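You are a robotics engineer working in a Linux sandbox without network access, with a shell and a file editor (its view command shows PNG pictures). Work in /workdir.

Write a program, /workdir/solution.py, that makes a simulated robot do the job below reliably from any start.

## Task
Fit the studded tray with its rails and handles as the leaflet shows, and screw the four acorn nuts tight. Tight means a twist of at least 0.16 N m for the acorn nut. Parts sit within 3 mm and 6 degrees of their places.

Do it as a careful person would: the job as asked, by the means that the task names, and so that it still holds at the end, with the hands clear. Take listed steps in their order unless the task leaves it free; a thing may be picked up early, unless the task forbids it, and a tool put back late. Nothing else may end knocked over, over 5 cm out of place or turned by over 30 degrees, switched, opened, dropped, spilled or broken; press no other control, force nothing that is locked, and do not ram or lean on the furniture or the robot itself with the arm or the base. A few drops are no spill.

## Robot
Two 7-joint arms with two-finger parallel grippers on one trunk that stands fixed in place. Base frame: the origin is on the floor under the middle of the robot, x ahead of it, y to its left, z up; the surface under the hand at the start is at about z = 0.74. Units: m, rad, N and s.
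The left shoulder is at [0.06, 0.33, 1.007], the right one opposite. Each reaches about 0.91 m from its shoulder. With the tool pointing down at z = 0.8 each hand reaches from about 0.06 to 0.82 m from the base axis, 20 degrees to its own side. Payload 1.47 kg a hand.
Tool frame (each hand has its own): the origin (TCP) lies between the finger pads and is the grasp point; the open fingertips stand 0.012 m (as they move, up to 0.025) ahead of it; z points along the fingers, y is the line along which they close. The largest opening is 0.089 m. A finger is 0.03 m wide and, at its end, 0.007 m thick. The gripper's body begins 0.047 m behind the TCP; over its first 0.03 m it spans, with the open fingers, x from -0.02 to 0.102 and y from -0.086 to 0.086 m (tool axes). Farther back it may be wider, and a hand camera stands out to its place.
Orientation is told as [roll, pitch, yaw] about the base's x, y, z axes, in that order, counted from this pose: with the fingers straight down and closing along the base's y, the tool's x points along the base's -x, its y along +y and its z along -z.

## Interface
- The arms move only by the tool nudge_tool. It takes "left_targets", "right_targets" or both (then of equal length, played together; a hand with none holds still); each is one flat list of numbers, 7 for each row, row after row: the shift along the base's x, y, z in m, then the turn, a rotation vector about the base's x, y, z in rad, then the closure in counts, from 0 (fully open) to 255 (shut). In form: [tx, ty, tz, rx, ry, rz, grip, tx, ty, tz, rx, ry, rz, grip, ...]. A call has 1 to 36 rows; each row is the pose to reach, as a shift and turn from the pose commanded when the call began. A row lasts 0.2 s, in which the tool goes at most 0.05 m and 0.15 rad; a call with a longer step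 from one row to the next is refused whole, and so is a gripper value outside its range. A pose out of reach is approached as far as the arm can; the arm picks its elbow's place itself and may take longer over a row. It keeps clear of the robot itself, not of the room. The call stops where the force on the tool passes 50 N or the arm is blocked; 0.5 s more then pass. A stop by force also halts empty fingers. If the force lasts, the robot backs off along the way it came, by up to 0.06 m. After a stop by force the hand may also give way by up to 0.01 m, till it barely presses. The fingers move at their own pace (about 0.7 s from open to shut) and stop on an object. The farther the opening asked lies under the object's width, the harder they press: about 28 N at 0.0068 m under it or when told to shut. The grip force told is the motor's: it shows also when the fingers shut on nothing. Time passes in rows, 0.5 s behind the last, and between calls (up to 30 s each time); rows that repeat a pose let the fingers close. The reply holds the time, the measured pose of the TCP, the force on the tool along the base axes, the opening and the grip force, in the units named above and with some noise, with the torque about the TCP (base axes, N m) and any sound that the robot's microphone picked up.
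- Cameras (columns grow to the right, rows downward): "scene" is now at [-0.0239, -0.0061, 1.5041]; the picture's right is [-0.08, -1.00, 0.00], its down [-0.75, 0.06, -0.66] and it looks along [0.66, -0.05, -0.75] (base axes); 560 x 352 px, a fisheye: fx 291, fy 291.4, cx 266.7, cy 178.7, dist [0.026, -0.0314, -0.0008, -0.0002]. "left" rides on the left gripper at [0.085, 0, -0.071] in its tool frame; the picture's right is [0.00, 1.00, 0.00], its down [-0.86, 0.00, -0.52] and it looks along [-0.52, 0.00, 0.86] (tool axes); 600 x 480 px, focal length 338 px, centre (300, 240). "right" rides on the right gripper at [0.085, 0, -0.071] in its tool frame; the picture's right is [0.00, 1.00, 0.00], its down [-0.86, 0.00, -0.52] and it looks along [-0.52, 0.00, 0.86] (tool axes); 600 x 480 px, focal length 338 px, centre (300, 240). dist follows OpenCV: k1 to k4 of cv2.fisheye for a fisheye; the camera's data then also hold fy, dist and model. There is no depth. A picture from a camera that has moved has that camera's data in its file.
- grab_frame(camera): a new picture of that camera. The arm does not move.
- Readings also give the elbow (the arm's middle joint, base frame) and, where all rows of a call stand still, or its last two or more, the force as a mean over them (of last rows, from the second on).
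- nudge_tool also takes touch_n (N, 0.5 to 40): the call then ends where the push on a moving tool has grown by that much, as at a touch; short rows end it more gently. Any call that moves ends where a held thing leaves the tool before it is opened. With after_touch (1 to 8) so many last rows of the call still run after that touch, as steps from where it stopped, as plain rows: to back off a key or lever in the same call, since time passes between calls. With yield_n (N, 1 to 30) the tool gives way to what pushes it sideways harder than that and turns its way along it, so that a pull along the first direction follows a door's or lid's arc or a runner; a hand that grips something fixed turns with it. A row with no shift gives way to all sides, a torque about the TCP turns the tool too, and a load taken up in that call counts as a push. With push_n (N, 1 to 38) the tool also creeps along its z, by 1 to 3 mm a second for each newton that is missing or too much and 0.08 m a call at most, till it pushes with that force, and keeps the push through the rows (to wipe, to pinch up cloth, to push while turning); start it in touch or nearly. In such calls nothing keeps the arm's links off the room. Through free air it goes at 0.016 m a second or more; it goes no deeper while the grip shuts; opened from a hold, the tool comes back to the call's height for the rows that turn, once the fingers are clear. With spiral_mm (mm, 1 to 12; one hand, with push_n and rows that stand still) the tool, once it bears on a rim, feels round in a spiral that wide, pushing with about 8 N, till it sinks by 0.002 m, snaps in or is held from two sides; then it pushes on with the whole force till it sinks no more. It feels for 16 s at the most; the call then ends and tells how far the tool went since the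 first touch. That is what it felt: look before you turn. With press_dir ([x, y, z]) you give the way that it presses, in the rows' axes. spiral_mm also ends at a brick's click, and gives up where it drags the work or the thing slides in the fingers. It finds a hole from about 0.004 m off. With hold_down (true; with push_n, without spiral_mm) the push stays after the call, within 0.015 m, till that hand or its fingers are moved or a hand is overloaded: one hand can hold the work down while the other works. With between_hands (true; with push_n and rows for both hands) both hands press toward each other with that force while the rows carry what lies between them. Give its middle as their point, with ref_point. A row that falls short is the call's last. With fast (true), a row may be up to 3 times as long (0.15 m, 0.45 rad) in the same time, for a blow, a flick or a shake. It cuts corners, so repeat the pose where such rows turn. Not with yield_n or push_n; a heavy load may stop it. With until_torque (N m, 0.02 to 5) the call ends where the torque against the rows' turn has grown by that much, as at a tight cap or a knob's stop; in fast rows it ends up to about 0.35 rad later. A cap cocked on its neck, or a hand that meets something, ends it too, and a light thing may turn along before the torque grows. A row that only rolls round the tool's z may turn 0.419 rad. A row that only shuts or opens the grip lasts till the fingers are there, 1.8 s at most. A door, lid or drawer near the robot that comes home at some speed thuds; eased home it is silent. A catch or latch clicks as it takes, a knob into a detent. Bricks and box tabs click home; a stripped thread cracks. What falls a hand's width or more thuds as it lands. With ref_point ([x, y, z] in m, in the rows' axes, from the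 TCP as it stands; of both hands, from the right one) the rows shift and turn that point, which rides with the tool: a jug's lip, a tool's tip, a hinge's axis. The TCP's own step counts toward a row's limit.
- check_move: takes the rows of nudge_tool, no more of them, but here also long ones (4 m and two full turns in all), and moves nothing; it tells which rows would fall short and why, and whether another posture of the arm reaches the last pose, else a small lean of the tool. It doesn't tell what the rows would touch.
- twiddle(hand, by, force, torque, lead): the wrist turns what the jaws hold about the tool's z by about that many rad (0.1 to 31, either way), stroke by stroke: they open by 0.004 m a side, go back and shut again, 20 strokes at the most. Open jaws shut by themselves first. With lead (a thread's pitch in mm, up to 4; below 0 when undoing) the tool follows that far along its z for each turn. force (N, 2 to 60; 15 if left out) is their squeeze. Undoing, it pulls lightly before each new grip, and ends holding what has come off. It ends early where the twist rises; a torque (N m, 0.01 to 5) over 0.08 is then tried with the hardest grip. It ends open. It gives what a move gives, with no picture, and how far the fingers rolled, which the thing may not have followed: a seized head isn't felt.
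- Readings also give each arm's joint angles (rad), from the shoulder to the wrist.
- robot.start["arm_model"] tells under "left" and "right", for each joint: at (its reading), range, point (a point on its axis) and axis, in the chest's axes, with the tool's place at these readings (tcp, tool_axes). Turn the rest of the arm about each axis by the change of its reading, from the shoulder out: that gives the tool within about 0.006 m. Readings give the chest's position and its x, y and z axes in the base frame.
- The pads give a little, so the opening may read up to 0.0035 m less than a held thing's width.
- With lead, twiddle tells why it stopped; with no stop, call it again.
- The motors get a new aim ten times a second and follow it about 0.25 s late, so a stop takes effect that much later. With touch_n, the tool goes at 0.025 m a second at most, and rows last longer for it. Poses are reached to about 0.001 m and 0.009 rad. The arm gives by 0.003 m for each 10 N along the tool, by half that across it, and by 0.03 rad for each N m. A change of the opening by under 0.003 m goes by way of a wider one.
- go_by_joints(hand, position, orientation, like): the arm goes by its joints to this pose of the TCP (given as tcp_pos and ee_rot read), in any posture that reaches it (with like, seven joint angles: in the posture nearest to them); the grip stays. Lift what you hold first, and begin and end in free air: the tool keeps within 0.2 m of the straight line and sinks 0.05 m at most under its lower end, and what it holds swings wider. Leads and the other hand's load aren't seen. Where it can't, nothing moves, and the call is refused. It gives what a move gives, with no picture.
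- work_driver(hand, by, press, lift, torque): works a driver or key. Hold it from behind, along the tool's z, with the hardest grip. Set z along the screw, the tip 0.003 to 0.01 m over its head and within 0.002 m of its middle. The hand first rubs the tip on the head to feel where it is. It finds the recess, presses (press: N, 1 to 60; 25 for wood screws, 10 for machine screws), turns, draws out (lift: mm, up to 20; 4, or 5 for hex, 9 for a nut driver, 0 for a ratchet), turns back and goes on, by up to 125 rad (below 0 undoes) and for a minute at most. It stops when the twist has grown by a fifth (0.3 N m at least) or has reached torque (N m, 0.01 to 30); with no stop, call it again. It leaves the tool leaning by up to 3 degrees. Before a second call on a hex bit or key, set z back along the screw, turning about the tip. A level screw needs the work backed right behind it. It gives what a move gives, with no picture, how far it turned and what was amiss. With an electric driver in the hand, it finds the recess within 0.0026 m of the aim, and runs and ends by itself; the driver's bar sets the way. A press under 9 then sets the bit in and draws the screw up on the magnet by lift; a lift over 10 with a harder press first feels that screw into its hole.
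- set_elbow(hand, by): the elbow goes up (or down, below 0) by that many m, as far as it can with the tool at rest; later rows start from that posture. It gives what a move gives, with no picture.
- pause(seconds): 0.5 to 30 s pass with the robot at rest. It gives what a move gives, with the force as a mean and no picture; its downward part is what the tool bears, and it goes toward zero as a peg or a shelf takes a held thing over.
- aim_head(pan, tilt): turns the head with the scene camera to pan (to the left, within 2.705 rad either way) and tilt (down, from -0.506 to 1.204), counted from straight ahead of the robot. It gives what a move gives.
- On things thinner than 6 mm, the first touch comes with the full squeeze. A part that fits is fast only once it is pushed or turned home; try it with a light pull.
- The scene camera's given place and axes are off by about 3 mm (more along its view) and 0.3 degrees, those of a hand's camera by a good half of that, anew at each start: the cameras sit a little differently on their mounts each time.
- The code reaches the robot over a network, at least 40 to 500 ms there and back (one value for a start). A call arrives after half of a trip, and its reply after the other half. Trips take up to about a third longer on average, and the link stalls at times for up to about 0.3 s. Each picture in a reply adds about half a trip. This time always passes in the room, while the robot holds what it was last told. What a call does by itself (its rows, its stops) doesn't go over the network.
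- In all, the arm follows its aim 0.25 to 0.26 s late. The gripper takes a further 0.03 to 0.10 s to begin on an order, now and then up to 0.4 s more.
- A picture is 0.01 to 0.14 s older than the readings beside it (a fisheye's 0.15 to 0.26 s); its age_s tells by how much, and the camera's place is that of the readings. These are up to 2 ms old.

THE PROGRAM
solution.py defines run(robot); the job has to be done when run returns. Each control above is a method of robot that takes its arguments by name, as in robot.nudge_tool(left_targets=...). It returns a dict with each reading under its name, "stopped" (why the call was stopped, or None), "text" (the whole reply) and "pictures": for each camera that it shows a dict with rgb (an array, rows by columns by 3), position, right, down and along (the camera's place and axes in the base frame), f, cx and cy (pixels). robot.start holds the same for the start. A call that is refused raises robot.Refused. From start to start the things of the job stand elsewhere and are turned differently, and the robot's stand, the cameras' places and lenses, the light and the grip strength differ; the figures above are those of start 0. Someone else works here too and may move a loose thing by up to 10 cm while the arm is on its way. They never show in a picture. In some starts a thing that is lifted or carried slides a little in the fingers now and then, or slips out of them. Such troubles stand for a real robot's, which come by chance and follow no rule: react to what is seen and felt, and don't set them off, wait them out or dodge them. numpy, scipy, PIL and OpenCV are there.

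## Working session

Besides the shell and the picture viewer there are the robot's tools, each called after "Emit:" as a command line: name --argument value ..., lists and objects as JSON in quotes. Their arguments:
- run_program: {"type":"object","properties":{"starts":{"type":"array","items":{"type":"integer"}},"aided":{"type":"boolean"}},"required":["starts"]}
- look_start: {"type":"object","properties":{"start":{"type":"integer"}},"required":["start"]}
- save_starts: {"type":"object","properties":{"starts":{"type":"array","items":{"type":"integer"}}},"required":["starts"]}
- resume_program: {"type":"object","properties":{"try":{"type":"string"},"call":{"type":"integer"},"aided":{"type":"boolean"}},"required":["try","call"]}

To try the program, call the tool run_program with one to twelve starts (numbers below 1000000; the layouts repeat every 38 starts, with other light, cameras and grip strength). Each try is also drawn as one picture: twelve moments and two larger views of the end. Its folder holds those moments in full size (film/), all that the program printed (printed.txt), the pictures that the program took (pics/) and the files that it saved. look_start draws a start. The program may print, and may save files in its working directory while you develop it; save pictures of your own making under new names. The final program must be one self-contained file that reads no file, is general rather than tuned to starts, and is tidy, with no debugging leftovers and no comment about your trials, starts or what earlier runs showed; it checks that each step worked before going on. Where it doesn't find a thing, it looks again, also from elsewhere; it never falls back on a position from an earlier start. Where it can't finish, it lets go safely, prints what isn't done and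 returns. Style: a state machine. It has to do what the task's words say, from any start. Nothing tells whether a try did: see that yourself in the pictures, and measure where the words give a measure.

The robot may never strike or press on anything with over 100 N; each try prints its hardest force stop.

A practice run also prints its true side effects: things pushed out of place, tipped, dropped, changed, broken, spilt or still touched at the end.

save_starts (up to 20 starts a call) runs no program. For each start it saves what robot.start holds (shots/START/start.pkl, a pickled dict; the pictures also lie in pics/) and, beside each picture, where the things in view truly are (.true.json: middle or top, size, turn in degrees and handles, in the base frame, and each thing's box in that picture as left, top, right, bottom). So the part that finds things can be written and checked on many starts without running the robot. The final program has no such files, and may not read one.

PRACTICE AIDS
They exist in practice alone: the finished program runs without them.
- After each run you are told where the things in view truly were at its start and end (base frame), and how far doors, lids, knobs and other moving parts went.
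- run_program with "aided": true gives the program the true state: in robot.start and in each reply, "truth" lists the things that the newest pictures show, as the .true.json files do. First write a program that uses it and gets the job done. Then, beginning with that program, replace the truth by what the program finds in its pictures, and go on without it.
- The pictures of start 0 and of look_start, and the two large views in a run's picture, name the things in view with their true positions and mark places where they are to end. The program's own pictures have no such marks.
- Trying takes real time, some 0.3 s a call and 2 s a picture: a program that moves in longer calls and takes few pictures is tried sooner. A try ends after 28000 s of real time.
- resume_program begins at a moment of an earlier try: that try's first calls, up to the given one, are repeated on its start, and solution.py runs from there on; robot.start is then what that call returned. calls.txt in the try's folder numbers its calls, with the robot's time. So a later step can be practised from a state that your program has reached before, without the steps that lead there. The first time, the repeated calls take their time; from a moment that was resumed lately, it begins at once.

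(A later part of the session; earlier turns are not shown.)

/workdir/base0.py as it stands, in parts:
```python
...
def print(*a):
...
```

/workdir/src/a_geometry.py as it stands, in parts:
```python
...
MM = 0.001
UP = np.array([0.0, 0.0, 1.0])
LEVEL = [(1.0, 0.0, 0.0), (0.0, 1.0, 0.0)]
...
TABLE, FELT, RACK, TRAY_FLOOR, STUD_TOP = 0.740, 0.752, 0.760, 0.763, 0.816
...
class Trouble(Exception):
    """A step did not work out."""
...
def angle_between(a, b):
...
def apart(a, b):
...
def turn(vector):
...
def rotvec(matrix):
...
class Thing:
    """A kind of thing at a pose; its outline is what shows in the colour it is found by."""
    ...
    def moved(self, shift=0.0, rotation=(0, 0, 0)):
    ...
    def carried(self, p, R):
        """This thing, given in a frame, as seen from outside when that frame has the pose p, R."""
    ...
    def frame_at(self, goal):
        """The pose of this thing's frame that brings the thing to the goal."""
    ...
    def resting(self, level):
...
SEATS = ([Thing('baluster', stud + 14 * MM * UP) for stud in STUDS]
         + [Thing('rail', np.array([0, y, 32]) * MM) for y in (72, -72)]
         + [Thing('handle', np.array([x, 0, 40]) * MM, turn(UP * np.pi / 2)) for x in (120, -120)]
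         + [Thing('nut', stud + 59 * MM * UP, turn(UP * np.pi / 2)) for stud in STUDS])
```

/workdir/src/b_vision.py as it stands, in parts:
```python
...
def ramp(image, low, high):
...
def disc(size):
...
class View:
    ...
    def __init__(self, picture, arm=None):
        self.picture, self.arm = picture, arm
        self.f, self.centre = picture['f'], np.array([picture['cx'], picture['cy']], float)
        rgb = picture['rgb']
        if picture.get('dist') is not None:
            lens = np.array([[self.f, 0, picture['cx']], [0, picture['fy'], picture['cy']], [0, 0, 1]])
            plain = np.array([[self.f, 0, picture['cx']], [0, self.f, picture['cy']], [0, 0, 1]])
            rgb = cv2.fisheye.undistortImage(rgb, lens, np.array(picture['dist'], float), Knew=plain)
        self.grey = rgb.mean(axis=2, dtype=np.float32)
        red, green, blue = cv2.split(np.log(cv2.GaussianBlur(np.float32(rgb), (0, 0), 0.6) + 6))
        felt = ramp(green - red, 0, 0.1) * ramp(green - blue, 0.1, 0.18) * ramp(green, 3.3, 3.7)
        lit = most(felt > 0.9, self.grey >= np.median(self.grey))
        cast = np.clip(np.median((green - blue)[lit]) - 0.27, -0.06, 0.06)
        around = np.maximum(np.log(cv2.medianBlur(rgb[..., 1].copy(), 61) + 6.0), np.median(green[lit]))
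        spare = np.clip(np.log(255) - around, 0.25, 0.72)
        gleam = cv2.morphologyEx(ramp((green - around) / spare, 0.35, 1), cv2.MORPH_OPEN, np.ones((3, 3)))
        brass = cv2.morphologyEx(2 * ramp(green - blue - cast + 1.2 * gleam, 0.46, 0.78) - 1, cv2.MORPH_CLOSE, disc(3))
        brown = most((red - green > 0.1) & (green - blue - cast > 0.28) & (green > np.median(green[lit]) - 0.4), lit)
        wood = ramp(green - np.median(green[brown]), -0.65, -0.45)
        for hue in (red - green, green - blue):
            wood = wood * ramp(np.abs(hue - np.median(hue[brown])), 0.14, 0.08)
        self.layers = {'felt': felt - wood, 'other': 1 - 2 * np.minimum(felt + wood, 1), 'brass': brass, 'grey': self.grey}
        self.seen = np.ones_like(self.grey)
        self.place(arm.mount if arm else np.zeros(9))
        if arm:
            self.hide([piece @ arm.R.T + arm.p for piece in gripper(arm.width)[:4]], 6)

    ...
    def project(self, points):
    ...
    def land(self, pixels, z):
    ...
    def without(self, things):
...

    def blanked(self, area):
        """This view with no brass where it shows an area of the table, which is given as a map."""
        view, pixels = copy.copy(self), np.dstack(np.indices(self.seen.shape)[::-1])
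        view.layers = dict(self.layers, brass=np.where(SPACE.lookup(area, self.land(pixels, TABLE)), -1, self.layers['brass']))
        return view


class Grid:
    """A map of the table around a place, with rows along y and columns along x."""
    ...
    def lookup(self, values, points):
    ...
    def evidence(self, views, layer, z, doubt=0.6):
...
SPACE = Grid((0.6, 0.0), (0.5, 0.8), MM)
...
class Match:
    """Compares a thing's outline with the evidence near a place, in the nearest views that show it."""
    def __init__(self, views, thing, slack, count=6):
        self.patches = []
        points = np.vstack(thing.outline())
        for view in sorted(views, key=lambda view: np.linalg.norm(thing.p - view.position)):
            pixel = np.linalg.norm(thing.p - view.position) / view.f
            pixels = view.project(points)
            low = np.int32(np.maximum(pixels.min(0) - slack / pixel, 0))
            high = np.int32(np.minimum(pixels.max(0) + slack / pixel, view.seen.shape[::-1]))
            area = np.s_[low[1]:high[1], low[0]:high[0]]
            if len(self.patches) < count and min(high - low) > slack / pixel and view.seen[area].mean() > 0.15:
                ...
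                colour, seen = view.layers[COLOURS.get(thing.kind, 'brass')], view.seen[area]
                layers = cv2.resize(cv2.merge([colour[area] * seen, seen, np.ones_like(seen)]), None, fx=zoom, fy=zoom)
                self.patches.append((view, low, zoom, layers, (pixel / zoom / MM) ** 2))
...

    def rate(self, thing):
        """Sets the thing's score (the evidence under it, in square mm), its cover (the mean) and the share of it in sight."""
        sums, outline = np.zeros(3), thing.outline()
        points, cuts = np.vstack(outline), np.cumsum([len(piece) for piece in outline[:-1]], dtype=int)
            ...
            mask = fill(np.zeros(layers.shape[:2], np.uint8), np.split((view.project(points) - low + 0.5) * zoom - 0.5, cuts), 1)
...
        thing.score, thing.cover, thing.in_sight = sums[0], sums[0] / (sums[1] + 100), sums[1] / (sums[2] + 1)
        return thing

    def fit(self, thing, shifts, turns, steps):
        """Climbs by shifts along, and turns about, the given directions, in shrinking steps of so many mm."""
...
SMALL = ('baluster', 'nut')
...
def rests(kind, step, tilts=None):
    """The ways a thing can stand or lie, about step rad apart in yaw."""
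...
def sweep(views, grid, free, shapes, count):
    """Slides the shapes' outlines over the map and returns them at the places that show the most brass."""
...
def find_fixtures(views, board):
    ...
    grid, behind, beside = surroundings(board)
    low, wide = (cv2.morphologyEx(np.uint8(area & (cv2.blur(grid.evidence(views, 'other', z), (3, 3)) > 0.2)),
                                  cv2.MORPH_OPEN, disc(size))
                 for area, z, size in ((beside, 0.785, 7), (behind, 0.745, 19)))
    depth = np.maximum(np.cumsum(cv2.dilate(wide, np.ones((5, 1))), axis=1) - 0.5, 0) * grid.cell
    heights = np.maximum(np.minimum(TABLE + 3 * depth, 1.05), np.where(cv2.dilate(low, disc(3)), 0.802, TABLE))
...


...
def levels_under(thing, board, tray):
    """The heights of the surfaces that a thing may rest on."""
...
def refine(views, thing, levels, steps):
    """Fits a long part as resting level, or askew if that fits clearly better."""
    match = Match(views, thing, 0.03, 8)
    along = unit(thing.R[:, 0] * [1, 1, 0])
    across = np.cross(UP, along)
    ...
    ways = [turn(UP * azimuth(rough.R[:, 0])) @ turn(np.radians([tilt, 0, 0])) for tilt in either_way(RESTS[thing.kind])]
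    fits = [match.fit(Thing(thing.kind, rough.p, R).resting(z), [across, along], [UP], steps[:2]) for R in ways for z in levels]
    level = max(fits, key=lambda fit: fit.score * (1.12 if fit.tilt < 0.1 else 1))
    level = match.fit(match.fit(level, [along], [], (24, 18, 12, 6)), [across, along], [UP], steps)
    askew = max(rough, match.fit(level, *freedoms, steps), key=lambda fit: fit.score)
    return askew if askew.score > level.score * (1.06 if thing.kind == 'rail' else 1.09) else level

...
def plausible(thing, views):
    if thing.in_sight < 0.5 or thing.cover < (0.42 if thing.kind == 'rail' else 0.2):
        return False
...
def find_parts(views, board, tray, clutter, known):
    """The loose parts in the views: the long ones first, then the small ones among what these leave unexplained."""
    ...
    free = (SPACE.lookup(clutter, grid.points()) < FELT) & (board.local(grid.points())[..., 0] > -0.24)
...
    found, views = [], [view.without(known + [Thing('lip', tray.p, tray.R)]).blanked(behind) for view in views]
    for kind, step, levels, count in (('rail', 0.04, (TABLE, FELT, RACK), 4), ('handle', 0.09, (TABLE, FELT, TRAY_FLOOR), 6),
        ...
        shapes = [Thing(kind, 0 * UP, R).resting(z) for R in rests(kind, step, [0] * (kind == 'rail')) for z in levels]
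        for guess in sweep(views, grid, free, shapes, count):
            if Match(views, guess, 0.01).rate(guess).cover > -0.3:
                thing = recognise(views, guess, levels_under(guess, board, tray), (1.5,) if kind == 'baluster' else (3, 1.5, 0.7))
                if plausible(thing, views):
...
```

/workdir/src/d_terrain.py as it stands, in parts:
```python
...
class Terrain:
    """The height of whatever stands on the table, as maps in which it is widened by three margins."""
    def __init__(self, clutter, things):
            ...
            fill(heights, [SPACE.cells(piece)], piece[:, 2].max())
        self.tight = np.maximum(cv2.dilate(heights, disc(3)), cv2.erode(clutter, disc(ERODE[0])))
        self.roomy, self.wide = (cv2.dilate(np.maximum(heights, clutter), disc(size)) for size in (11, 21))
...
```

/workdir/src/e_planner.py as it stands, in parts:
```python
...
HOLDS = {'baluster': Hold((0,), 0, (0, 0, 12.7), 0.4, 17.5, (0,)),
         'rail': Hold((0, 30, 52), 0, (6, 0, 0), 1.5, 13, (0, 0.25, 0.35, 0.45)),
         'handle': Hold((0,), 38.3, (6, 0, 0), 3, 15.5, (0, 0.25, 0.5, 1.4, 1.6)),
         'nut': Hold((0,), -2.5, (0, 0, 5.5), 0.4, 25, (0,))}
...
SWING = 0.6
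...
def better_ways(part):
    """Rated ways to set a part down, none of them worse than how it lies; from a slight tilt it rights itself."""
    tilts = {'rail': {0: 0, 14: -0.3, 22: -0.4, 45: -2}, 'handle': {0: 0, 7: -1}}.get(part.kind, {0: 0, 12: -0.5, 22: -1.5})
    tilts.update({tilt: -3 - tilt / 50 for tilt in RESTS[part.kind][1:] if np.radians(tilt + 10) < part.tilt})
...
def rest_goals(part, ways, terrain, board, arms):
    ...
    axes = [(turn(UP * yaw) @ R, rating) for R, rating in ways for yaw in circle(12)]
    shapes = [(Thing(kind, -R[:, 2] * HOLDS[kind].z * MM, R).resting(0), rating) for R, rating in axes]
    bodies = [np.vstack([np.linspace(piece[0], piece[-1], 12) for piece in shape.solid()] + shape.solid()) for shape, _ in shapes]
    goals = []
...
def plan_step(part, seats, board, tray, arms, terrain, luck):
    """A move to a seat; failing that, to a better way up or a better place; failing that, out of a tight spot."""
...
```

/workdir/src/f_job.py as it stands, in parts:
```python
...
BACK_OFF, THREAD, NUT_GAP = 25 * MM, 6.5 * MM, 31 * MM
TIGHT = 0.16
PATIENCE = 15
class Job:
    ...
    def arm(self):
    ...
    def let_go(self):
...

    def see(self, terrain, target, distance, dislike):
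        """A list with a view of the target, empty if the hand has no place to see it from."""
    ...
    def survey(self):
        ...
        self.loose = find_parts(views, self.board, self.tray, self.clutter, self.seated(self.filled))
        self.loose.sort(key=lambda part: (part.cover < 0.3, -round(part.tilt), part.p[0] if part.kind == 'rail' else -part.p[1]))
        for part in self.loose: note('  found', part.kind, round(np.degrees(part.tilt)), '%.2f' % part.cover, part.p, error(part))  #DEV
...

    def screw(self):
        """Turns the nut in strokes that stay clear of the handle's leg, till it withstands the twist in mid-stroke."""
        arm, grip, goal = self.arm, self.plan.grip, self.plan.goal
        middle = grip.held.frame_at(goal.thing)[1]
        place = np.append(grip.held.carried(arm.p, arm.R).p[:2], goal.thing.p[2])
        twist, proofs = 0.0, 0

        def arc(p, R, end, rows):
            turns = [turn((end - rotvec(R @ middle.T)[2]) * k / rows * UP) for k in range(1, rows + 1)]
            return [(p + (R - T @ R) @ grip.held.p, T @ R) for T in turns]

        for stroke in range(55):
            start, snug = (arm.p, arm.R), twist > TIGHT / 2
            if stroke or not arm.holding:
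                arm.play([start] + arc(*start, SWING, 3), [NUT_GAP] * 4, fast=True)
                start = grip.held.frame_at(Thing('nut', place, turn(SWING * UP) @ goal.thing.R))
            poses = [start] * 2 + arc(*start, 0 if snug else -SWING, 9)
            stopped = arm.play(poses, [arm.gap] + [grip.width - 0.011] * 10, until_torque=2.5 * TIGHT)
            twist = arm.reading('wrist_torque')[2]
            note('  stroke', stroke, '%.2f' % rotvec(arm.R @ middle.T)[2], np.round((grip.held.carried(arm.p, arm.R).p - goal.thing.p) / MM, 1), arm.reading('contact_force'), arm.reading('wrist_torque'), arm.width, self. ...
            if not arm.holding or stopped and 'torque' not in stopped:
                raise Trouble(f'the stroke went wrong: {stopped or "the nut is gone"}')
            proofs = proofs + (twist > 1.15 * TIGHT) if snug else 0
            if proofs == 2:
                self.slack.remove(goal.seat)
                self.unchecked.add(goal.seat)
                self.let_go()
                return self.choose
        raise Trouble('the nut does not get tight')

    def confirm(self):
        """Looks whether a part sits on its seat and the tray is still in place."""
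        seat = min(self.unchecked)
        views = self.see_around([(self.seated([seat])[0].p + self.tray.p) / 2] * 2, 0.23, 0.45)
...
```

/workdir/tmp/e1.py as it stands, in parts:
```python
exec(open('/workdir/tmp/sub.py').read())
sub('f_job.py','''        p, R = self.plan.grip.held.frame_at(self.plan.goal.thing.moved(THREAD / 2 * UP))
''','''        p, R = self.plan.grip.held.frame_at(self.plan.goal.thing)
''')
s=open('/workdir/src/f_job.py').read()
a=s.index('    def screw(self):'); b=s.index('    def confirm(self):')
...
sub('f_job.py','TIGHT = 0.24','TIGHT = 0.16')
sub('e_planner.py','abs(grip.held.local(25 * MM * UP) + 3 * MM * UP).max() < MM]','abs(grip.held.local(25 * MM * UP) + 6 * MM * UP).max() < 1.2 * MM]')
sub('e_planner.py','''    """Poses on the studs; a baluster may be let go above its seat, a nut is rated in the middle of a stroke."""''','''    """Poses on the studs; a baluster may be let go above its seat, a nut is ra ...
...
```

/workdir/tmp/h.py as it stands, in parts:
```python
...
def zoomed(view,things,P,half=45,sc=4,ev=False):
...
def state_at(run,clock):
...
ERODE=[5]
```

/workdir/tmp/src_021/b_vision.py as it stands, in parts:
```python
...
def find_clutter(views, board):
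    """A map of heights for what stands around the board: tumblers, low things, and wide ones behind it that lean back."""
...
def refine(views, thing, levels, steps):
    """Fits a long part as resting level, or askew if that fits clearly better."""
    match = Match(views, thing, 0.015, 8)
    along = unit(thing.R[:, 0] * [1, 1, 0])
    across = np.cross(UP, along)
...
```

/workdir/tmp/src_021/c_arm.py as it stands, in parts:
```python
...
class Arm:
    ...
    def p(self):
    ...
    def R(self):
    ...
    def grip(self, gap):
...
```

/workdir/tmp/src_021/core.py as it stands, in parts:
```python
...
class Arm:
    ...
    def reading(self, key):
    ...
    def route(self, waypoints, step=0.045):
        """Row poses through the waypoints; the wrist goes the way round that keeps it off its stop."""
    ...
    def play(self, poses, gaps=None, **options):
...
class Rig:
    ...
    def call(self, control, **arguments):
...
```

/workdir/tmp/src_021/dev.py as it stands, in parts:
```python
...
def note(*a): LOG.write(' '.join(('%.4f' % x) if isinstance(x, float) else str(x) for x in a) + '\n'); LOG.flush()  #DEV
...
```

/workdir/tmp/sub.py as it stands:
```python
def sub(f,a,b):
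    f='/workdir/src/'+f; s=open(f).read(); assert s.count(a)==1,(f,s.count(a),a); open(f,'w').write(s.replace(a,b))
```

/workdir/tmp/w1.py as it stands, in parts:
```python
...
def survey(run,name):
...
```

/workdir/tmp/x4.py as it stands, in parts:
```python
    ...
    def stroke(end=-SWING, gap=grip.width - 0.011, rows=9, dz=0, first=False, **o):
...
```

View /workdir/tmp/a.png

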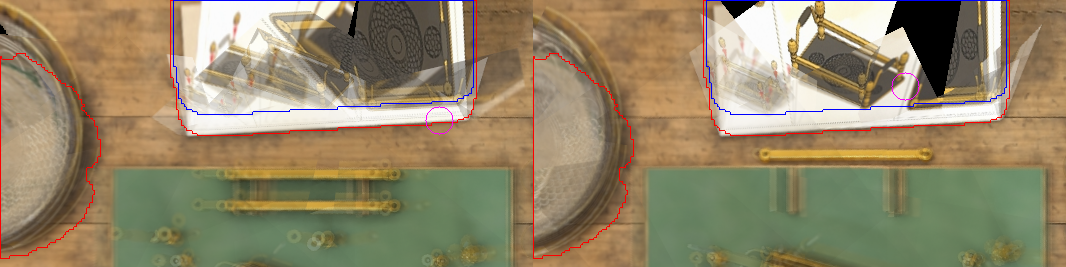

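```bash
cd /workdir && cat > tmp/e2.py <<'EOF'
exec(open('/workdir/tmp/sub.py').read())
sub('b_vision.py', '''        """This view with no brass where it shows an area of the table, which is given as a map."""''', '''        """This view without what it shows of an area of the table, which is given as a map."""''')
sub('b_vision.py', """        view.layers = dict(self.layers, brass=np.where(SPACE.lookup(area, self.land(pixels, TABLE)), -1, self.layers['brass']))
""", """        view.seen = self.seen * (1 - SPACE.lookup(area, self.land(pixels, TABLE)))
""")
EOF
python tmp/e2.py; cat > tmp/w4.py <<'EOF'
exec(open('/workdir/tmp/w1.py').read().split("if __name__")[0])
V,b,tr,known,truth=survey('021_start74','018')
grid = Grid(b.p + [0.02, 0, 0], (0.28, 0.52), 2 * MM); free=np.ones(grid.size[::-1],bool)
W=[v.without(known) for v in V]
shapes = [Thing('rail', 0 * UP, R).resting(z) for R in rests('rail', 0.04, [0]) for z in (TABLE,FELT,RACK)]
for g in sweep(W,grid,free,shapes,4):
    lv=levels_under(g,b,tr); r=refine(W,g,lv,(3,1.5,0.7)); m=Match(W,g,0.03,8)
    print(g.p,lv,r.p,r.score,np.degrees(r.tilt),[int(m.rate(r.moved([0,d*MM,0])).score) for d in range(-30,10,3)], len(m.patches))
EOF
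export OMP_NUM_THREADS=1; (python tmp/w1.py 021_start50:039,063,064,065 021_start52:002,046 > tmp/b.txt 2>&1 &); python tmp/w4.py; sleep 100; cut -c1-250 tmp/b.txt
```

```text
[0.7345 0.0025 0.764 ] [0.76] [0.7332 0.0039 0.764 ] 14604.138955904831 0.0 [13827, 14421, 15067, 14656, 14001, 13778, 13745, 13921, 14341, 14492, 14604, 14212, 13656, 13072] 8
[ 0.7345 -0.0215  0.764 ] [0.76] [ 0.7332 -0.0193  0.764 ] 16152.231642411913 0.0 [9871, 10188, 10560, 11026, 11527, 12122, 12792, 13603, 14513, 15513, 16152, 15434, 14805, 14489] 8
[ 0.7785 -0.0275  0.764 ] [0.76] [ 0.7771 -0.0198  0.764 ] 21767.756040812124 0.0 [13541, 14313, 15030, 15687, 16522, 17202, 18005, 18975, 19963, 21111, 21767, 21046, 20067, 19131] 8
[ 0.7805 -0.0095  0.764 ] [0.76] [ 0.7765 -0.0194  0.764 ] 18088.24012303158 0.0 [13726, 13903, 13975, 14195, 14288, 14694, 15400, 16056, 16897, 17655, 18088, 17427, 16479, 15652] 8
021_start50 039 20s n=4 min sight 0.65 WRONG nut t134 c0.73 for acorn nut t90
021_start50 063 13s n=1 min sight 0.70 
021_start50 064 15s n=1 min sight 0.75 WRONG nut t0 c0.72 for acorn nut t90
021_start50 065 12s n=1 min sight 0.67 
021_start52 002 20s n=12 min sight 0.76 
```

```bash
cd /workdir && cat > tmp/e2.py <<'EOF'
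exec(open('/workdir/tmp/sub.py').read())
sub('b_vision.py', "    match = Match(views, thing, 0.03, 8)\n", "    match = Match(views, thing, 0.015, 8)\n")
sub('b_vision.py', """[UP], steps[:2]) for R in ways for z in levels]""", """[UP], steps) for R in ways for z in levels]""")
sub('b_vision.py', """    level = match.fit(match.fit(level, [along], [], (24, 18, 12, 6)), [across, along], [UP], steps)
""", "")
sub('b_vision.py', """        for guess in sweep(views, grid, free, shapes, count):
            if Match(views, guess, 0.01).rate(guess).cover > -0.3:
""", """        guesses = [Match(views, guess, 0.01).fit(guess, LEVEL, [UP], (2, 1)) for guess in sweep(views, grid, free, shapes, count)]
        for guess in sorted(guesses, key=lambda guess: -guess.cover):
            if Match(views, guess, 0.01).rate(guess).cover > -0.2 and guess.in_sight > 0.3:
""")
EOF
python tmp/e2.py; export OMP_NUM_THREADS=1; (python tmp/w1.py 021_start74:001,018,065 021_start50:001,039 021_start44:001 021_start46:001 021_start47:001 021_start48:001 021_start53:001 020_start0:001 020_start1:001 > tmp/b.txt 2>&1 &); python tmp/w1.py 021_start58:001,033,038 021_start57:001 021_start64:001 021_start70:001 020_start8:001 020_start13:001 020_start22:001 020_start30:001 021_start52:001,046 | cut -c1-250; sleep 30; cut -c1-250 tmp/b.txt
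```

```text
021_start58 001 24s n=12 min sight 0.80 
021_start58 033 22s n=7 min sight 0.86 
021_start58 038 18s n=7 min sight 0.83 
021_start57 001 30s n=12 min sight 0.74 
021_start64 001 28s n=12 min sight 0.94 
021_start70 001 31s n=12 min sight 0.74 WRONG nut t134 c0.72 for acorn nut t0
020_start8 001 25s n=12 min sight 0.88 
020_start13 001 25s n=12 min sight 0.80 
020_start22 001 26s n=12 min sight 0.86 EXTRA handle c0.43 s0.86 (0.423 -0.271) | MISSED acorn nut [0.46, -0.217, 0.752] t90
020_start30 001 29s n=12 min sight 0.80 
021_start52 001 23s n=12 min sight 0.79 
021_start52 046 23s n=7 min sight 0.91 
021_start74 001 27s n=12 min sight 0.82 WRONG nut t0 c0.73 for acorn nut t135
021_start74 018 26s n=9 min sight 0.78 WRONG nut t52 c0.70 for acorn nut t135
021_start74 065 15s n=1 min sight 1.00 
021_start50 001 23s n=12 min sight 0.79 
021_start50 039 18s n=4 min sight 0.65 WRONG nut t134 c0.73 for acorn nut t90
021_start44 001 27s n=12 min sight 0.83 WRONG nut t0 c0.87 for acorn nut t135
021_start46 001 27s n=12 min sight 0.77 
021_start47 001 32s n=13 min sight 0.84 EXTRA baluster c0.74 s0.54 (0.838 -0.027)
021_start48 001 24s n=12 min sight 0.82 
021_start53 001 31s n=12 min sight 0.84 WRONG nut t134 c0.72 for acorn nut t0 | WRONG nut t134 c0.71 for acorn nut t0
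020_start0 001 27s n=12 min sight 0.54 
020_start1 001 21s n=12 min sight 0.93 
```

```bash
cd /workdir && cat > tmp/e2.py <<'EOF'
exec(open('/workdir/tmp/sub.py').read())
sub('b_vision.py', """        for guess in sorted(guesses, key=lambda guess: -guess.cover):
            if Match(views, guess, 0.01).rate(guess).cover > -0.2 and guess.in_sight > 0.3:
""", """        for guess in sorted(guesses, key=lambda guess: -guess.cover):
            missing = kind in SMALL or sum(thing.kind == kind for thing in known + found) < 2
            if missing and Match(views, guess, 0.01).rate(guess).cover > -0.2 and guess.in_sight > 0.3:
""")
EOF
python tmp/e2.py; grep -h -E "found nut (134|90|52) .*tilt 0" runs/02[01]*/log.txt | wc -l;  grep -h -E "found nut .*tilt 0" runs/02[01]*/log.txt | wc -l; cat > tmp/w4.py <<'EOF'
exec(open('/workdir/tmp/w1.py').read().split("if __name__")[0])
rows=[]
for run in ('021_start47','020_start0'):
    V,b,tr,known,truth=survey(run,'001'); H=find_clutter(V,b); F=find_parts(V,b,tr,H,known); f=min(F,key=lambda f:f.in_sight); P=f.p; print(f.kind,f.p,f.cover,f.in_sight,b.p)
    behind = cv2.dilate(np.uint8(H > 0.83), np.ones((81, 47)))
    vs=sorted([v for v in V if np.all(abs(v.project(P)-v.centre)<[250,190])],key=lambda v:np.linalg.norm(v.position-P)); vs=(vs*5)[:5]
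    rows+=[np.hstack([zoomed(v,[f],P,35,3) for v in vs]), np.hstack([zoomed(v.without([g for g in F if g is not f]).blanked(behind),[f],P,35,3,True) for v in vs])]
cv2.imwrite('/workdir/tmp/a.png',np.vstack(rows)[...,::-1])
EOF
OMP_NUM_THREADS=1 python tmp/w4.py
```

```text
51
280
baluster [ 0.8375 -0.0265  0.749 ] 0.744820024676514 0.5433215667736622 [0.616 0.131 0.752]
baluster [0.4145 0.0295 0.754 ] 0.7703356667392277 0.5420820963453531 [ 0.615 -0.019  0.752]
```

View /workdir/tmp/a.png

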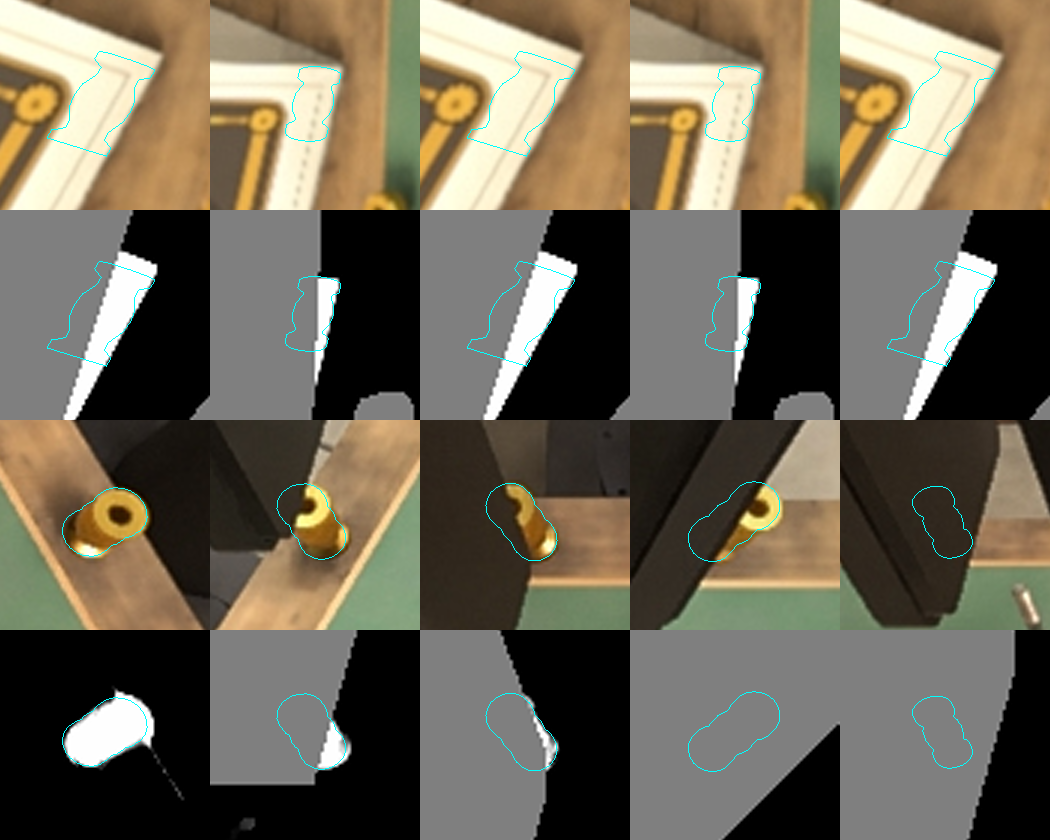

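```bash
cd /workdir && cat > tmp/e2.py <<'EOF'
exec(open('/workdir/tmp/sub.py').read())
sub('b_vision.py', '''its cover (the mean) and the share of it in sight."""
        sums, outline = np.zeros(3), thing.outline()''', '''its cover (the mean) and how much of it the best view shows."""
        sums, outline, thing.in_sight = np.zeros(2), thing.outline(), 0.0''')
sub('b_vision.py', """            sums += np.array(cv2.mean(layers, mask)[:3]) * cv2.countNonZero(mask) * scale
        thing.score, thing.cover, thing.in_sight = sums[0], sums[0] / (sums[1] + 100), sums[1] / (sums[2] + 1)
""", """            means = np.array(cv2.mean(layers, mask)[:2])
            sums += means * cv2.countNonZero(mask) * scale
            thing.in_sight = max(thing.in_sight, means[1])
        thing.score, thing.cover = sums[0], sums[0] / (sums[1] + 100)
""")
sub('b_vision.py', "cv2.merge([colour[area] * seen, seen, np.ones_like(seen)])", "cv2.merge([colour[area] * seen, seen])")
sub('b_vision.py', "thing.in_sight < 0.5 or", "thing.in_sight < 0.62 or")
sub('b_vision.py', "guess.in_sight > 0.3:", "guess.in_sight > 0.4:")
sub('b_vision.py', """    low, wide = (cv2.morphologyEx(np.uint8(area & (cv2.blur(grid.evidence(views, 'other', z), (3, 3)) > 0.2)),
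                                  cv2.MORPH_OPEN, disc(size))
                 for area, z, size in ((beside, 0.785, 7), (behind, 0.745, 19)))
""", """    low, wide = (np.uint8(area & (cv2.blur(grid.evidence(views, 'other', z), (3, 3)) > 0.2))
                 for area, z in ((beside, 0.785), (behind, 0.745)))
    low = cv2.morphologyEx(low, cv2.MORPH_OPEN, disc(7))
    wide &= cv2.dilate(cv2.erode(wide, disc(19)), disc(27))
""")
sub('f_job.py', "key=lambda part: (part.cover < 0.3, -round(part.tilt), part.p[0] if part.kind == 'rail' else -part.p[1]))",
 "key=lambda part: (part.cover < 0.3 or part.in_sight < 0.85, -round(part.tilt),\n                                          part.p[0] if part.kind == 'rail' else -part.p[1]))")
EOF
python tmp/e2.py; export OMP_NUM_THREADS=1; (python tmp/w1.py 021_start74:061,062,065,071,072,073 021_start50:039,063,064,065,074 021_start47:001 020_start0:001 021_start70:001 > tmp/b.txt 2>&1 &); python tmp/w1.py 021_start58:001,027,029,038 020_start22:001 021_start52:002,041,045 021_start53 | cut -c1-250; sleep 10; cut -c1-250 tmp/b.txt
```

```text
021_start58 001 24s n=12 min sight 1.00 
021_start58 027 22s n=8 min sight 1.00 EXTRA baluster c0.41 s0.65 (0.888 -0.186)
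021_start58 029 26s n=8 min sight 1.00 EXTRA rail c0.55 s0.86 (0.887 -0.075) | EXTRA baluster c0.40 s1.00 (0.816 -0.067) | MISSED side rail [0.781, 0.034, 0.764] t90
021_start58 038 25s n=7 min sight 1.00 
020_start22 001 24s n=13 min sight 1.00 EXTRA nut c0.49 s0.84 (0.913 0.158)
021_start52 002 21s n=13 min sight 1.00 EXTRA nut c0.55 s1.00 (0.924 -0.219)
021_start52 041 19s n=7 min sight 1.00 
021_start52 045 14s n=7 min sight 1.00 
021_start53 001 17s n=13 min sight 1.00 WRONG nut t134 c0.72 for acorn nut t0 | WRONG nut t134 c0.71 for acorn nut t0 | EXTRA baluster c0.28 s0.68 (0.725 0.170)
021_start53 002 17s n=12 min sight 1.00 
021_start53 017 14s n=9 min sight 1.00 
021_start74 061 14s n=1 min sight 1.00 WRONG nut t0 c0.87 for acorn nut t135
021_start74 062 17s n=1 min sight 1.00 WRONG nut t0 c0.68 for acorn nut t135
021_start74 065 17s n=1 min sight 1.00 
021_start74 071 17s n=1 min sight 1.00 
021_start74 072 15s n=2 min sight 1.00 EXTRA baluster c0.45 s0.62 (0.863 -0.266)
021_start74 073 16s n=1 min sight 1.00 
021_start50 039 16s n=4 min sight 1.00 WRONG nut t134 c0.73 for acorn nut t90
021_start50 063 14s n=2 min sight 0.81 EXTRA baluster c0.26 s0.63 (0.765 0.178)
021_start50 064 14s n=2 min sight 0.97 EXTRA nut c0.67 s1.00 (0.737 0.130)
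021_start50 065 13s n=1 min sight 0.74 WRONG nut t134 c0.64 for acorn nut t90
021_start50 074 13s n=1 min sight 1.00 WRONG nut t0 c0.68 for acorn nut t90
021_start47 001 18s n=12 min sight 1.00 
020_start0 001 20s n=12 min sight 1.00 
021_start70 001 15s n=13 min sight 1.00 WRONG nut t134 c0.72 for acorn nut t0 | EXTRA nut c0.59 s1.00 (0.704 -0.147)
```

```bash
cd /workdir && cat > tmp/e2.py <<'EOF'
exec(open('/workdir/tmp/sub.py').read())
sub('b_vision.py', '''    def blanked(self, area):
        """This view without what it shows of an area of the table, which is given as a map."""
        view, pixels = copy.copy(self), np.dstack(np.indices(self.seen.shape)[::-1])
        view.seen = self.seen * (1 - SPACE.lookup(area, self.land(pixels, TABLE)))
        return view
''', '''    def without_leaflet(self, face, foot):
        """This view with the leaflet's printed face hidden and no gleam taken for brass at its foot; both are maps."""
        view, places = copy.copy(self), self.land(np.dstack(np.indices(self.seen.shape)[::-1]), TABLE)
        view.layers = dict(self.layers, brass=np.where(SPACE.lookup(foot, places), self.layers['yellow'], self.layers['brass']))
        view.seen = self.seen * (1 - SPACE.lookup(face, places))
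        return view
''')
sub('b_vision.py', """        brass = cv2.morphologyEx(2 * ramp(green - blue - cast + 1.2 * gleam, 0.46, 0.78) - 1, cv2.MORPH_CLOSE, disc(3))
""", """        yellow, brass = (cv2.morphologyEx(2 * ramp(green - blue - cast + more, 0.46, 0.78) - 1, cv2.MORPH_CLOSE, disc(3))
                         for more in (0, 1.2 * gleam))
""")
sub('b_vision.py', """        self.layers = {'felt': felt - wood, 'other': 1 - 2 * np.minimum(felt + wood, 1), 'brass': brass, 'grey': self.grey}
""", """        other = 1 - 2 * np.minimum(felt + wood, 1)
        self.layers = {'felt': felt - wood, 'other': other, 'yellow': yellow, 'brass': brass, 'grey': self.grey}
""")
sub('b_vision.py', """    behind = cv2.dilate(np.uint8(clutter > 0.83), np.ones((81, 47)))
""", """    face, foot = (cv2.dilate(np.uint8(clutter > 0.83), np.ones((81, reach))) for reach in (45, 91))
""")
sub('b_vision.py', ".blanked(behind)", ".without_leaflet(face, foot)")
EOF
python tmp/e2.py; export OMP_NUM_THREADS=1; (python tmp/w1.py 021_start74:072 021_start50:039,063,064,065,074 021_start47:001 021_start70:001 021_start57:001 021_start46:001 > tmp/b.txt 2>&1 &); python tmp/w1.py 021_start58:001,027,029,038 020_start22:001 021_start52:002,041,046 021_start53:001 | cut -c1-250; sleep 10; cut -c1-250 tmp/b.txt
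```

```text
021_start58 001 17s n=12 min sight 1.00 
021_start58 027 14s n=7 min sight 1.00 
021_start58 029 17s n=7 min sight 1.00 
021_start58 038 17s n=7 min sight 1.00 
020_start22 001 25s n=12 min sight 1.00 
021_start52 002 23s n=12 min sight 1.00 
021_start52 041 22s n=8 min sight 1.00 EXTRA baluster c0.26 s0.66 (0.934 0.150)
021_start52 046 25s n=7 min sight 1.00 
021_start53 001 25s n=12 min sight 1.00 WRONG nut t134 c0.72 for acorn nut t0 | WRONG nut t134 c0.71 for acorn nut t0
021_start74 072 12s n=2 min sight 1.00 EXTRA baluster c0.27 s0.71 (0.863 -0.265)
021_start50 039 11s n=4 min sight 0.87 WRONG nut t134 c0.42 for acorn nut t90
021_start50 063 12s n=1 min sight 0.83 
021_start50 064 11s n=2 min sight 1.00 EXTRA baluster c0.23 s0.64 (0.776 0.181)
021_start50 065 12s n=1 min sight 0.79 WRONG nut t134 c0.38 for acorn nut t90
021_start50 074 16s n=1 min sight 1.00 WRONG nut t0 c0.68 for acorn nut t90
021_start47 001 25s n=12 min sight 1.00 
021_start70 001 23s n=12 min sight 1.00 WRONG nut t134 c0.72 for acorn nut t0
021_start57 001 25s n=12 min sight 1.00 
021_start46 001 26s n=12 min sight 1.00 
```

```bash
cd /workdir && cat > tmp/w5.py <<'EOF'
exec(open('/workdir/tmp/w1.py').read().split("if __name__")[0])
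def show(pl): return 'NONE' if not pl else '%s m%.1f gap%.0f lean %s held %s -> t%.0f seat %s'%(pl.arm.name,pl.merit,pl.gap/MM,np.round(pl.grip.lean,2),np.round(pl.grip.held.p/MM,1),np.degrees(pl.goal.thing.tilt),pl.goal.seat)+' tool tilt %.0f'%np.degrees(angle_between(pl.grip.held.frame_at(pl.source)[1][:,2],-UP))
for run,pat in eval(sys.argv[1]):
    V,b,tr,known,truth=survey(run,'001'); H=find_clutter(V,b); done=0
    for f in sorted(glob.glob(f'/workdir/runs/{run}/*_inspect.pkl')):
        D=pk(f)
        if not D: continue
        g=Thing(*D[0]['part'])
        if g.kind=='nut' and g.tilt>1 and SPACE.lookup(cv2.dilate(H,disc(41)),g.p)>0.75 and done<pat:
            s,b,tr,loose,_,arms=state_at(run,D[0]['read']['clock']); done+=1
            oth=[l for l in loose if apart(l.p,g.p)>0.02 and l.kind in('nut',)]+[SEATS[k].carried(tr.p,tr.R) for k in s['filled']]
            for ERODE[0] in (5,3,1):
                t0=time.time(); print(run,f[-15:-12],'t%.0f'%np.degrees(g.tilt),g.p,'erode',ERODE[0],show(plan_step(g,[8],b,tr,arms,Terrain(H,[b,tr]+oth),0.01)),'%.0fs'%(time.time()-t0),flush=True)
if len(sys.argv)>2:
    V,b,tr,known,truth=survey('021_start58','038'); H=find_clutter(V,b); F=find_parts(V,b,tr,H,known); r=[f for f in F if f.kind=='rail'][0]; arms=state_at('021_start58',1e9)[-1]
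    print(r.p,np.degrees(r.tilt),r.R[:,0],r.cover); print(show(plan_step(r,[5],b,tr,arms,Terrain(H,[b,tr]+[f for f in F if f is not r]+known),0.01)))
EOF
export OMP_NUM_THREADS=1; (python tmp/w5.py "[('021_start74',2),('021_start44',1),('020_start1',2)]" > tmp/b.txt 2>&1 &); python tmp/w5.py "[('021_start50',4)]" r; sleep 5; cat tmp/b.txt
```

```text
021_start50 035 t134 [ 0.5933 -0.4034  0.7517] erode 5 right m1.1 gap33 lean [-2.55  0.  ] held [-9.4  0.  26.6] -> t134 seat None tool tilt 22 2s
021_start50 035 t134 [ 0.5933 -0.4034  0.7517] erode 3 right m1.1 gap33 lean [-2.55  0.  ] held [-9.4  0.  26.6] -> t134 seat None tool tilt 22 1s
021_start50 035 t134 [ 0.5933 -0.4034  0.7517] erode 1 right m3.5 gap37 lean [ 2.55 -0.4 ] held [ 4.5 -0.4 20.8] -> t134 seat None tool tilt 6 6s
021_start50 040 t134 [ 0.5935 -0.4037  0.7517] erode 5 right m3.4 gap37 lean [-2.55  0.4 ] held [-8.5  0.4 20.8] -> t134 seat None tool tilt 6 7s
021_start50 040 t134 [ 0.5935 -0.4037  0.7517] erode 3 right m3.4 gap37 lean [-2.55  0.4 ] held [-8.5  0.4 20.8] -> t134 seat None tool tilt 6 6s
021_start50 040 t134 [ 0.5935 -0.4037  0.7517] erode 1 right m3.4 gap37 lean [-2.55  0.4 ] held [-8.5  0.4 20.8] -> t134 seat None tool tilt 6 6s
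021_start50 051 t134 [ 0.5932 -0.4035  0.7517] erode 5 right m1.1 gap33 lean [-2.55  0.  ] held [-9.4  0.  26.6] -> t134 seat None tool tilt 22 1s
021_start50 051 t134 [ 0.5932 -0.4035  0.7517] erode 3 right m3.4 gap37 lean [ 2.55 -0.4 ] held [ 4.5 -0.4 20.8] -> t134 seat None tool tilt 6 5s
021_start50 051 t134 [ 0.5932 -0.4035  0.7517] erode 1 right m3.2 gap37 lean [ 2.55 -0.4 ] held [ 8.5 -0.4 22.3] -> t134 seat None tool tilt 6 5s
021_start50 053 t134 [ 0.5931 -0.4038  0.7517] erode 5 right m1.1 gap33 lean [-2.55  0.  ] held [-9.4  0.  26.6] -> t134 seat None tool tilt 22 2s
021_start50 053 t134 [ 0.5931 -0.4038  0.7517] erode 3 right m3.5 gap37 lean [ 2.7 -0.4] held [ 4.4 -0.4 20.8] -> t134 seat None tool tilt 14 6s
021_start50 053 t134 [ 0.5931 -0.4038  0.7517] erode 1 right m3.2 gap37 lean [ 2.4 -0.4] held [ 4.6 -0.4 19.2] -> t134 seat None tool tilt 5 5s
[0.782  0.0347 0.7616] 90.0158685694476 [-0.2991  0.9541 -0.0166] 0.5887424771400741
left m1.6 gap16 lean [-0.4  -1.57] held [-23.6   0.   33.2] -> t90 seat None tool tilt 24
021_start74 051 t134 [ 0.6408 -0.3805  0.7517] erode 5 right m3.7 gap37 lean [ 3.  -0.8] held [ 8.1 -0.7 20.7] -> t134 seat None tool tilt 3 7s
021_start74 051 t134 [ 0.6408 -0.3805  0.7517] erode 3 right m3.7 gap37 lean [ 3.  -0.8] held [ 8.1 -0.7 20.7] -> t134 seat None tool tilt 3 6s
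021_start74 051 t134 [ 0.6408 -0.3805  0.7517] erode 1 right m3.7 gap37 lean [ 3.  -0.8] held [ 8.1 -0.7 20.7] -> t134 seat None tool tilt 3 6s
021_start74 063 t134 [ 0.6409 -0.3807  0.7517] erode 5 right m3.7 gap37 lean [ 3.  -0.8] held [ 8.1 -0.7 20.7] -> t134 seat None tool tilt 3 6s
021_start74 063 t134 [ 0.6409 -0.3807  0.7517] erode 3 right m3.8 gap37 lean [ 3.  -0.8] held [ 8.1 -0.7 20.7] -> t134 seat None tool tilt 3 5s
021_start74 063 t134 [ 0.6409 -0.3807  0.7517] erode 1 right m3.7 gap37 lean [ 3.  -0.8] held [ 8.1 -0.7 20.7] -> t134 seat None tool tilt 3 5s
021_start44 041 t134 [ 0.7415 -0.2925  0.7517] erode 5 right m1.5 gap33 lean [-2.55  0.  ] held [ 2.6  0.  26.6] -> t134 seat None tool tilt 31 1s
021_start44 041 t134 [ 0.7415 -0.2925  0.7517] erode 3 right m-2.7 gap37 lean [2.85 0.8 ] held [-7.8  0.7 22.2] -> t90 seat None tool tilt 16 3s
021_start44 041 t134 [ 0.7415 -0.2925  0.7517] erode 1 right m-2.6 gap37 lean [2.85 0.8 ] held [-7.8  0.7 22.2] -> t90 seat None tool tilt 16 3s
020_start1 042 t134 [ 0.6592 -0.2538  0.7517] erode 5 right m-3.7 gap33 lean [2.55 0.  ] held [-6.6  0.  23.6] -> t90 seat None tool tilt 22 1s
020_start1 042 t134 [ 0.6592 -0.2538  0.7517] erode 3 right m-4.1 gap33 lean [2.55 0.  ] held [-2.6  0.  26.6] -> t90 seat None tool tilt 22 1s
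020_start1 042 t134 [ 0.6592 -0.2538  0.7517] erode 1 right m-4.1 gap29 lean [2.7 0. ] held [-6.9  0.  26.8] -> t90 seat None tool tilt 27 1s
```

```bash
cd /workdir && grep -B3 -A1 "was refused" runs/022_start53/log.txt | cut -c1-330; cat > tmp/e2.py <<'EOF'
exec(open('/workdir/tmp/sub.py').read())
sub('d_terrain.py', "cv2.erode(clutter, disc(ERODE[0]))", "clutter")
sub('e_planner.py', "22: -0.4, 45: -2}", "22: -0.4, 50: -2}")
sub('e_planner.py', """    shapes = [(Thing(kind, -R[:, 2] * HOLDS[kind].z * MM, R).resting(0), rating) for R, rating in axes]
""", """    toppling = 6 * MM * (kind == 'rail' and part.tilt > 1)
    shapes = [(Thing(kind, -R[:, 2] * HOLDS[kind].z * MM, R).resting(toppling), rating) for R, rating in axes]
""")
s=open('/workdir/src/f_job.py').read()
a=s.index("    def screw(self):"); b=s.index("    def confirm(self):")
s=s[:a]+'''    def screw(self):
        """Runs the nut down its stud till it begins to resist."""
        for count in range(45):  #DEV
            twist = self.stroke(9, until_torque=2.5 * TIGHT)[0]  #DEV
            if twist > TIGHT / 2:  #DEV
                note('  snug after', count + 1, twist)  #DEV
                return self.tighten  #DEV
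        raise Trouble('the nut does not run down its stud')  #DEV
        for _ in range(45):
            if self.stroke(9, until_torque=2.5 * TIGHT)[0] > TIGHT / 2:
                return self.tighten
        raise Trouble('the nut does not run down its stud')

    def tighten(self):
        """Draws the nut up with brisk strokes, in which the pads bite best, and reads in slow ones what twist it withstands."""
        twists = []
        for series in range(5):
            for _ in range(5):
                self.stroke(3, fast=True)
            latest = self.stroke(10, calls=10)
            twists += latest
            log_nut(self, latest)  #DEV
            if max(latest) < 0.7 * TIGHT:
                self.setbacks['nut'] += 0.25
                return self.screw if self.setbacks['nut'] < PATIENCE else self.recover
            if series and sum(twist > 1.1 * TIGHT for twist in twists) >= 3:
                self.slack.remove(self.plan.goal.seat)
                self.unchecked.add(self.plan.goal.seat)
                self.let_go()
                return self.choose
        raise Trouble('the nut does not get tight')

'''+s[b:]
a=s.index("    def see(self, terrain")
s=s[:a]+'''    def stroke(self, rows, calls=1, **options):
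        """Takes a new grip on the nut and turns it as far as the handle's leg allows; returns the twist after each call."""
        arm, grip, goal = self.arm, self.plan.grip, self.plan.goal.thing

        def arc(p, R, end, count):
            angle = end - rotvec(R @ grip.held.frame_at(goal)[1].T)[2]
            return [(p + (R - T @ R) @ grip.held.p, T @ R) for T in (turn(angle * (k + 1) / count * UP) for k in range(count))]

        start, twists = (arm.p, arm.R), []
        if self.held:
            self.held, self.nut_place = None, np.append(grip.held.carried(*start).p[:2], goal.p[2])
        else:
            arm.play([start] + arc(*start, SWING, 3), [NUT_GAP] * 4, fast=True)
            start = grip.held.frame_at(Thing('nut', self.nut_place, turn(SWING * UP) @ goal.R))
        poses, lead = arc(*start, -SWING, rows), arm.route(start)
        gaps = [arm.gap] * len(lead) + [grip.width - 0.011] * (1 + rows // calls)
        for k in range(calls):
            if k:
                stopped = arm.play(arm.route(poses[k], swing=0.145), **options)
            else:
                stopped = arm.play(lead + [start] + poses[:rows // calls], gaps, **options)
            if not arm.holding or stopped and 'torque' not in stopped:
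                raise Trouble(f'the stroke went wrong: {stopped or "the nut is gone"}')
            twists.append(arm.reading('wrist_torque')[2])
        return twists

'''+s[a:]
open('/workdir/src/f_job.py','w').write(s)
EOF
python tmp/e2.py
```

```text
   #1172 twidd 2490.3000 r [0.5344, 0.083, 0.8433] F [-0.3, 0.5, -0.3] T [-0.03, 0.0, -0.01] w 0.0385  EXTRA {'fingers rolled': 0.401, 'strokes': 2} [0.469, 0.593, 0.206, 1.649, 0.227, 0.801, -0.787]
     [-0.3, 0.5, -0.3] | right_mean force: [0.03, -0.24, 0.2] | right_wrist_torque: [-0.03, 0.0, -0.01] | right_gripper_width: 0.0385 | right_grip_force: 0.1 | right_joint angles: [0.469, 0.593, 0.206, 1.649, 0.227, 0.801, -0.787] | right_elbow: [0.2384, -0.229, 1.2203] | chest position: [0.0001, 0.0, 1.0069] | chest axes: [[1.0
  X twiddle  hand  -18.8 nut    74.0 z 0.8220 T -0.010 w 0.0385 G 0.1 [-0.3  0.5 -0.3]
!!!! screw nudge_tool was refused: row 1 steps farther than a row can; nothing moved
== recover 2492.9000 right
```

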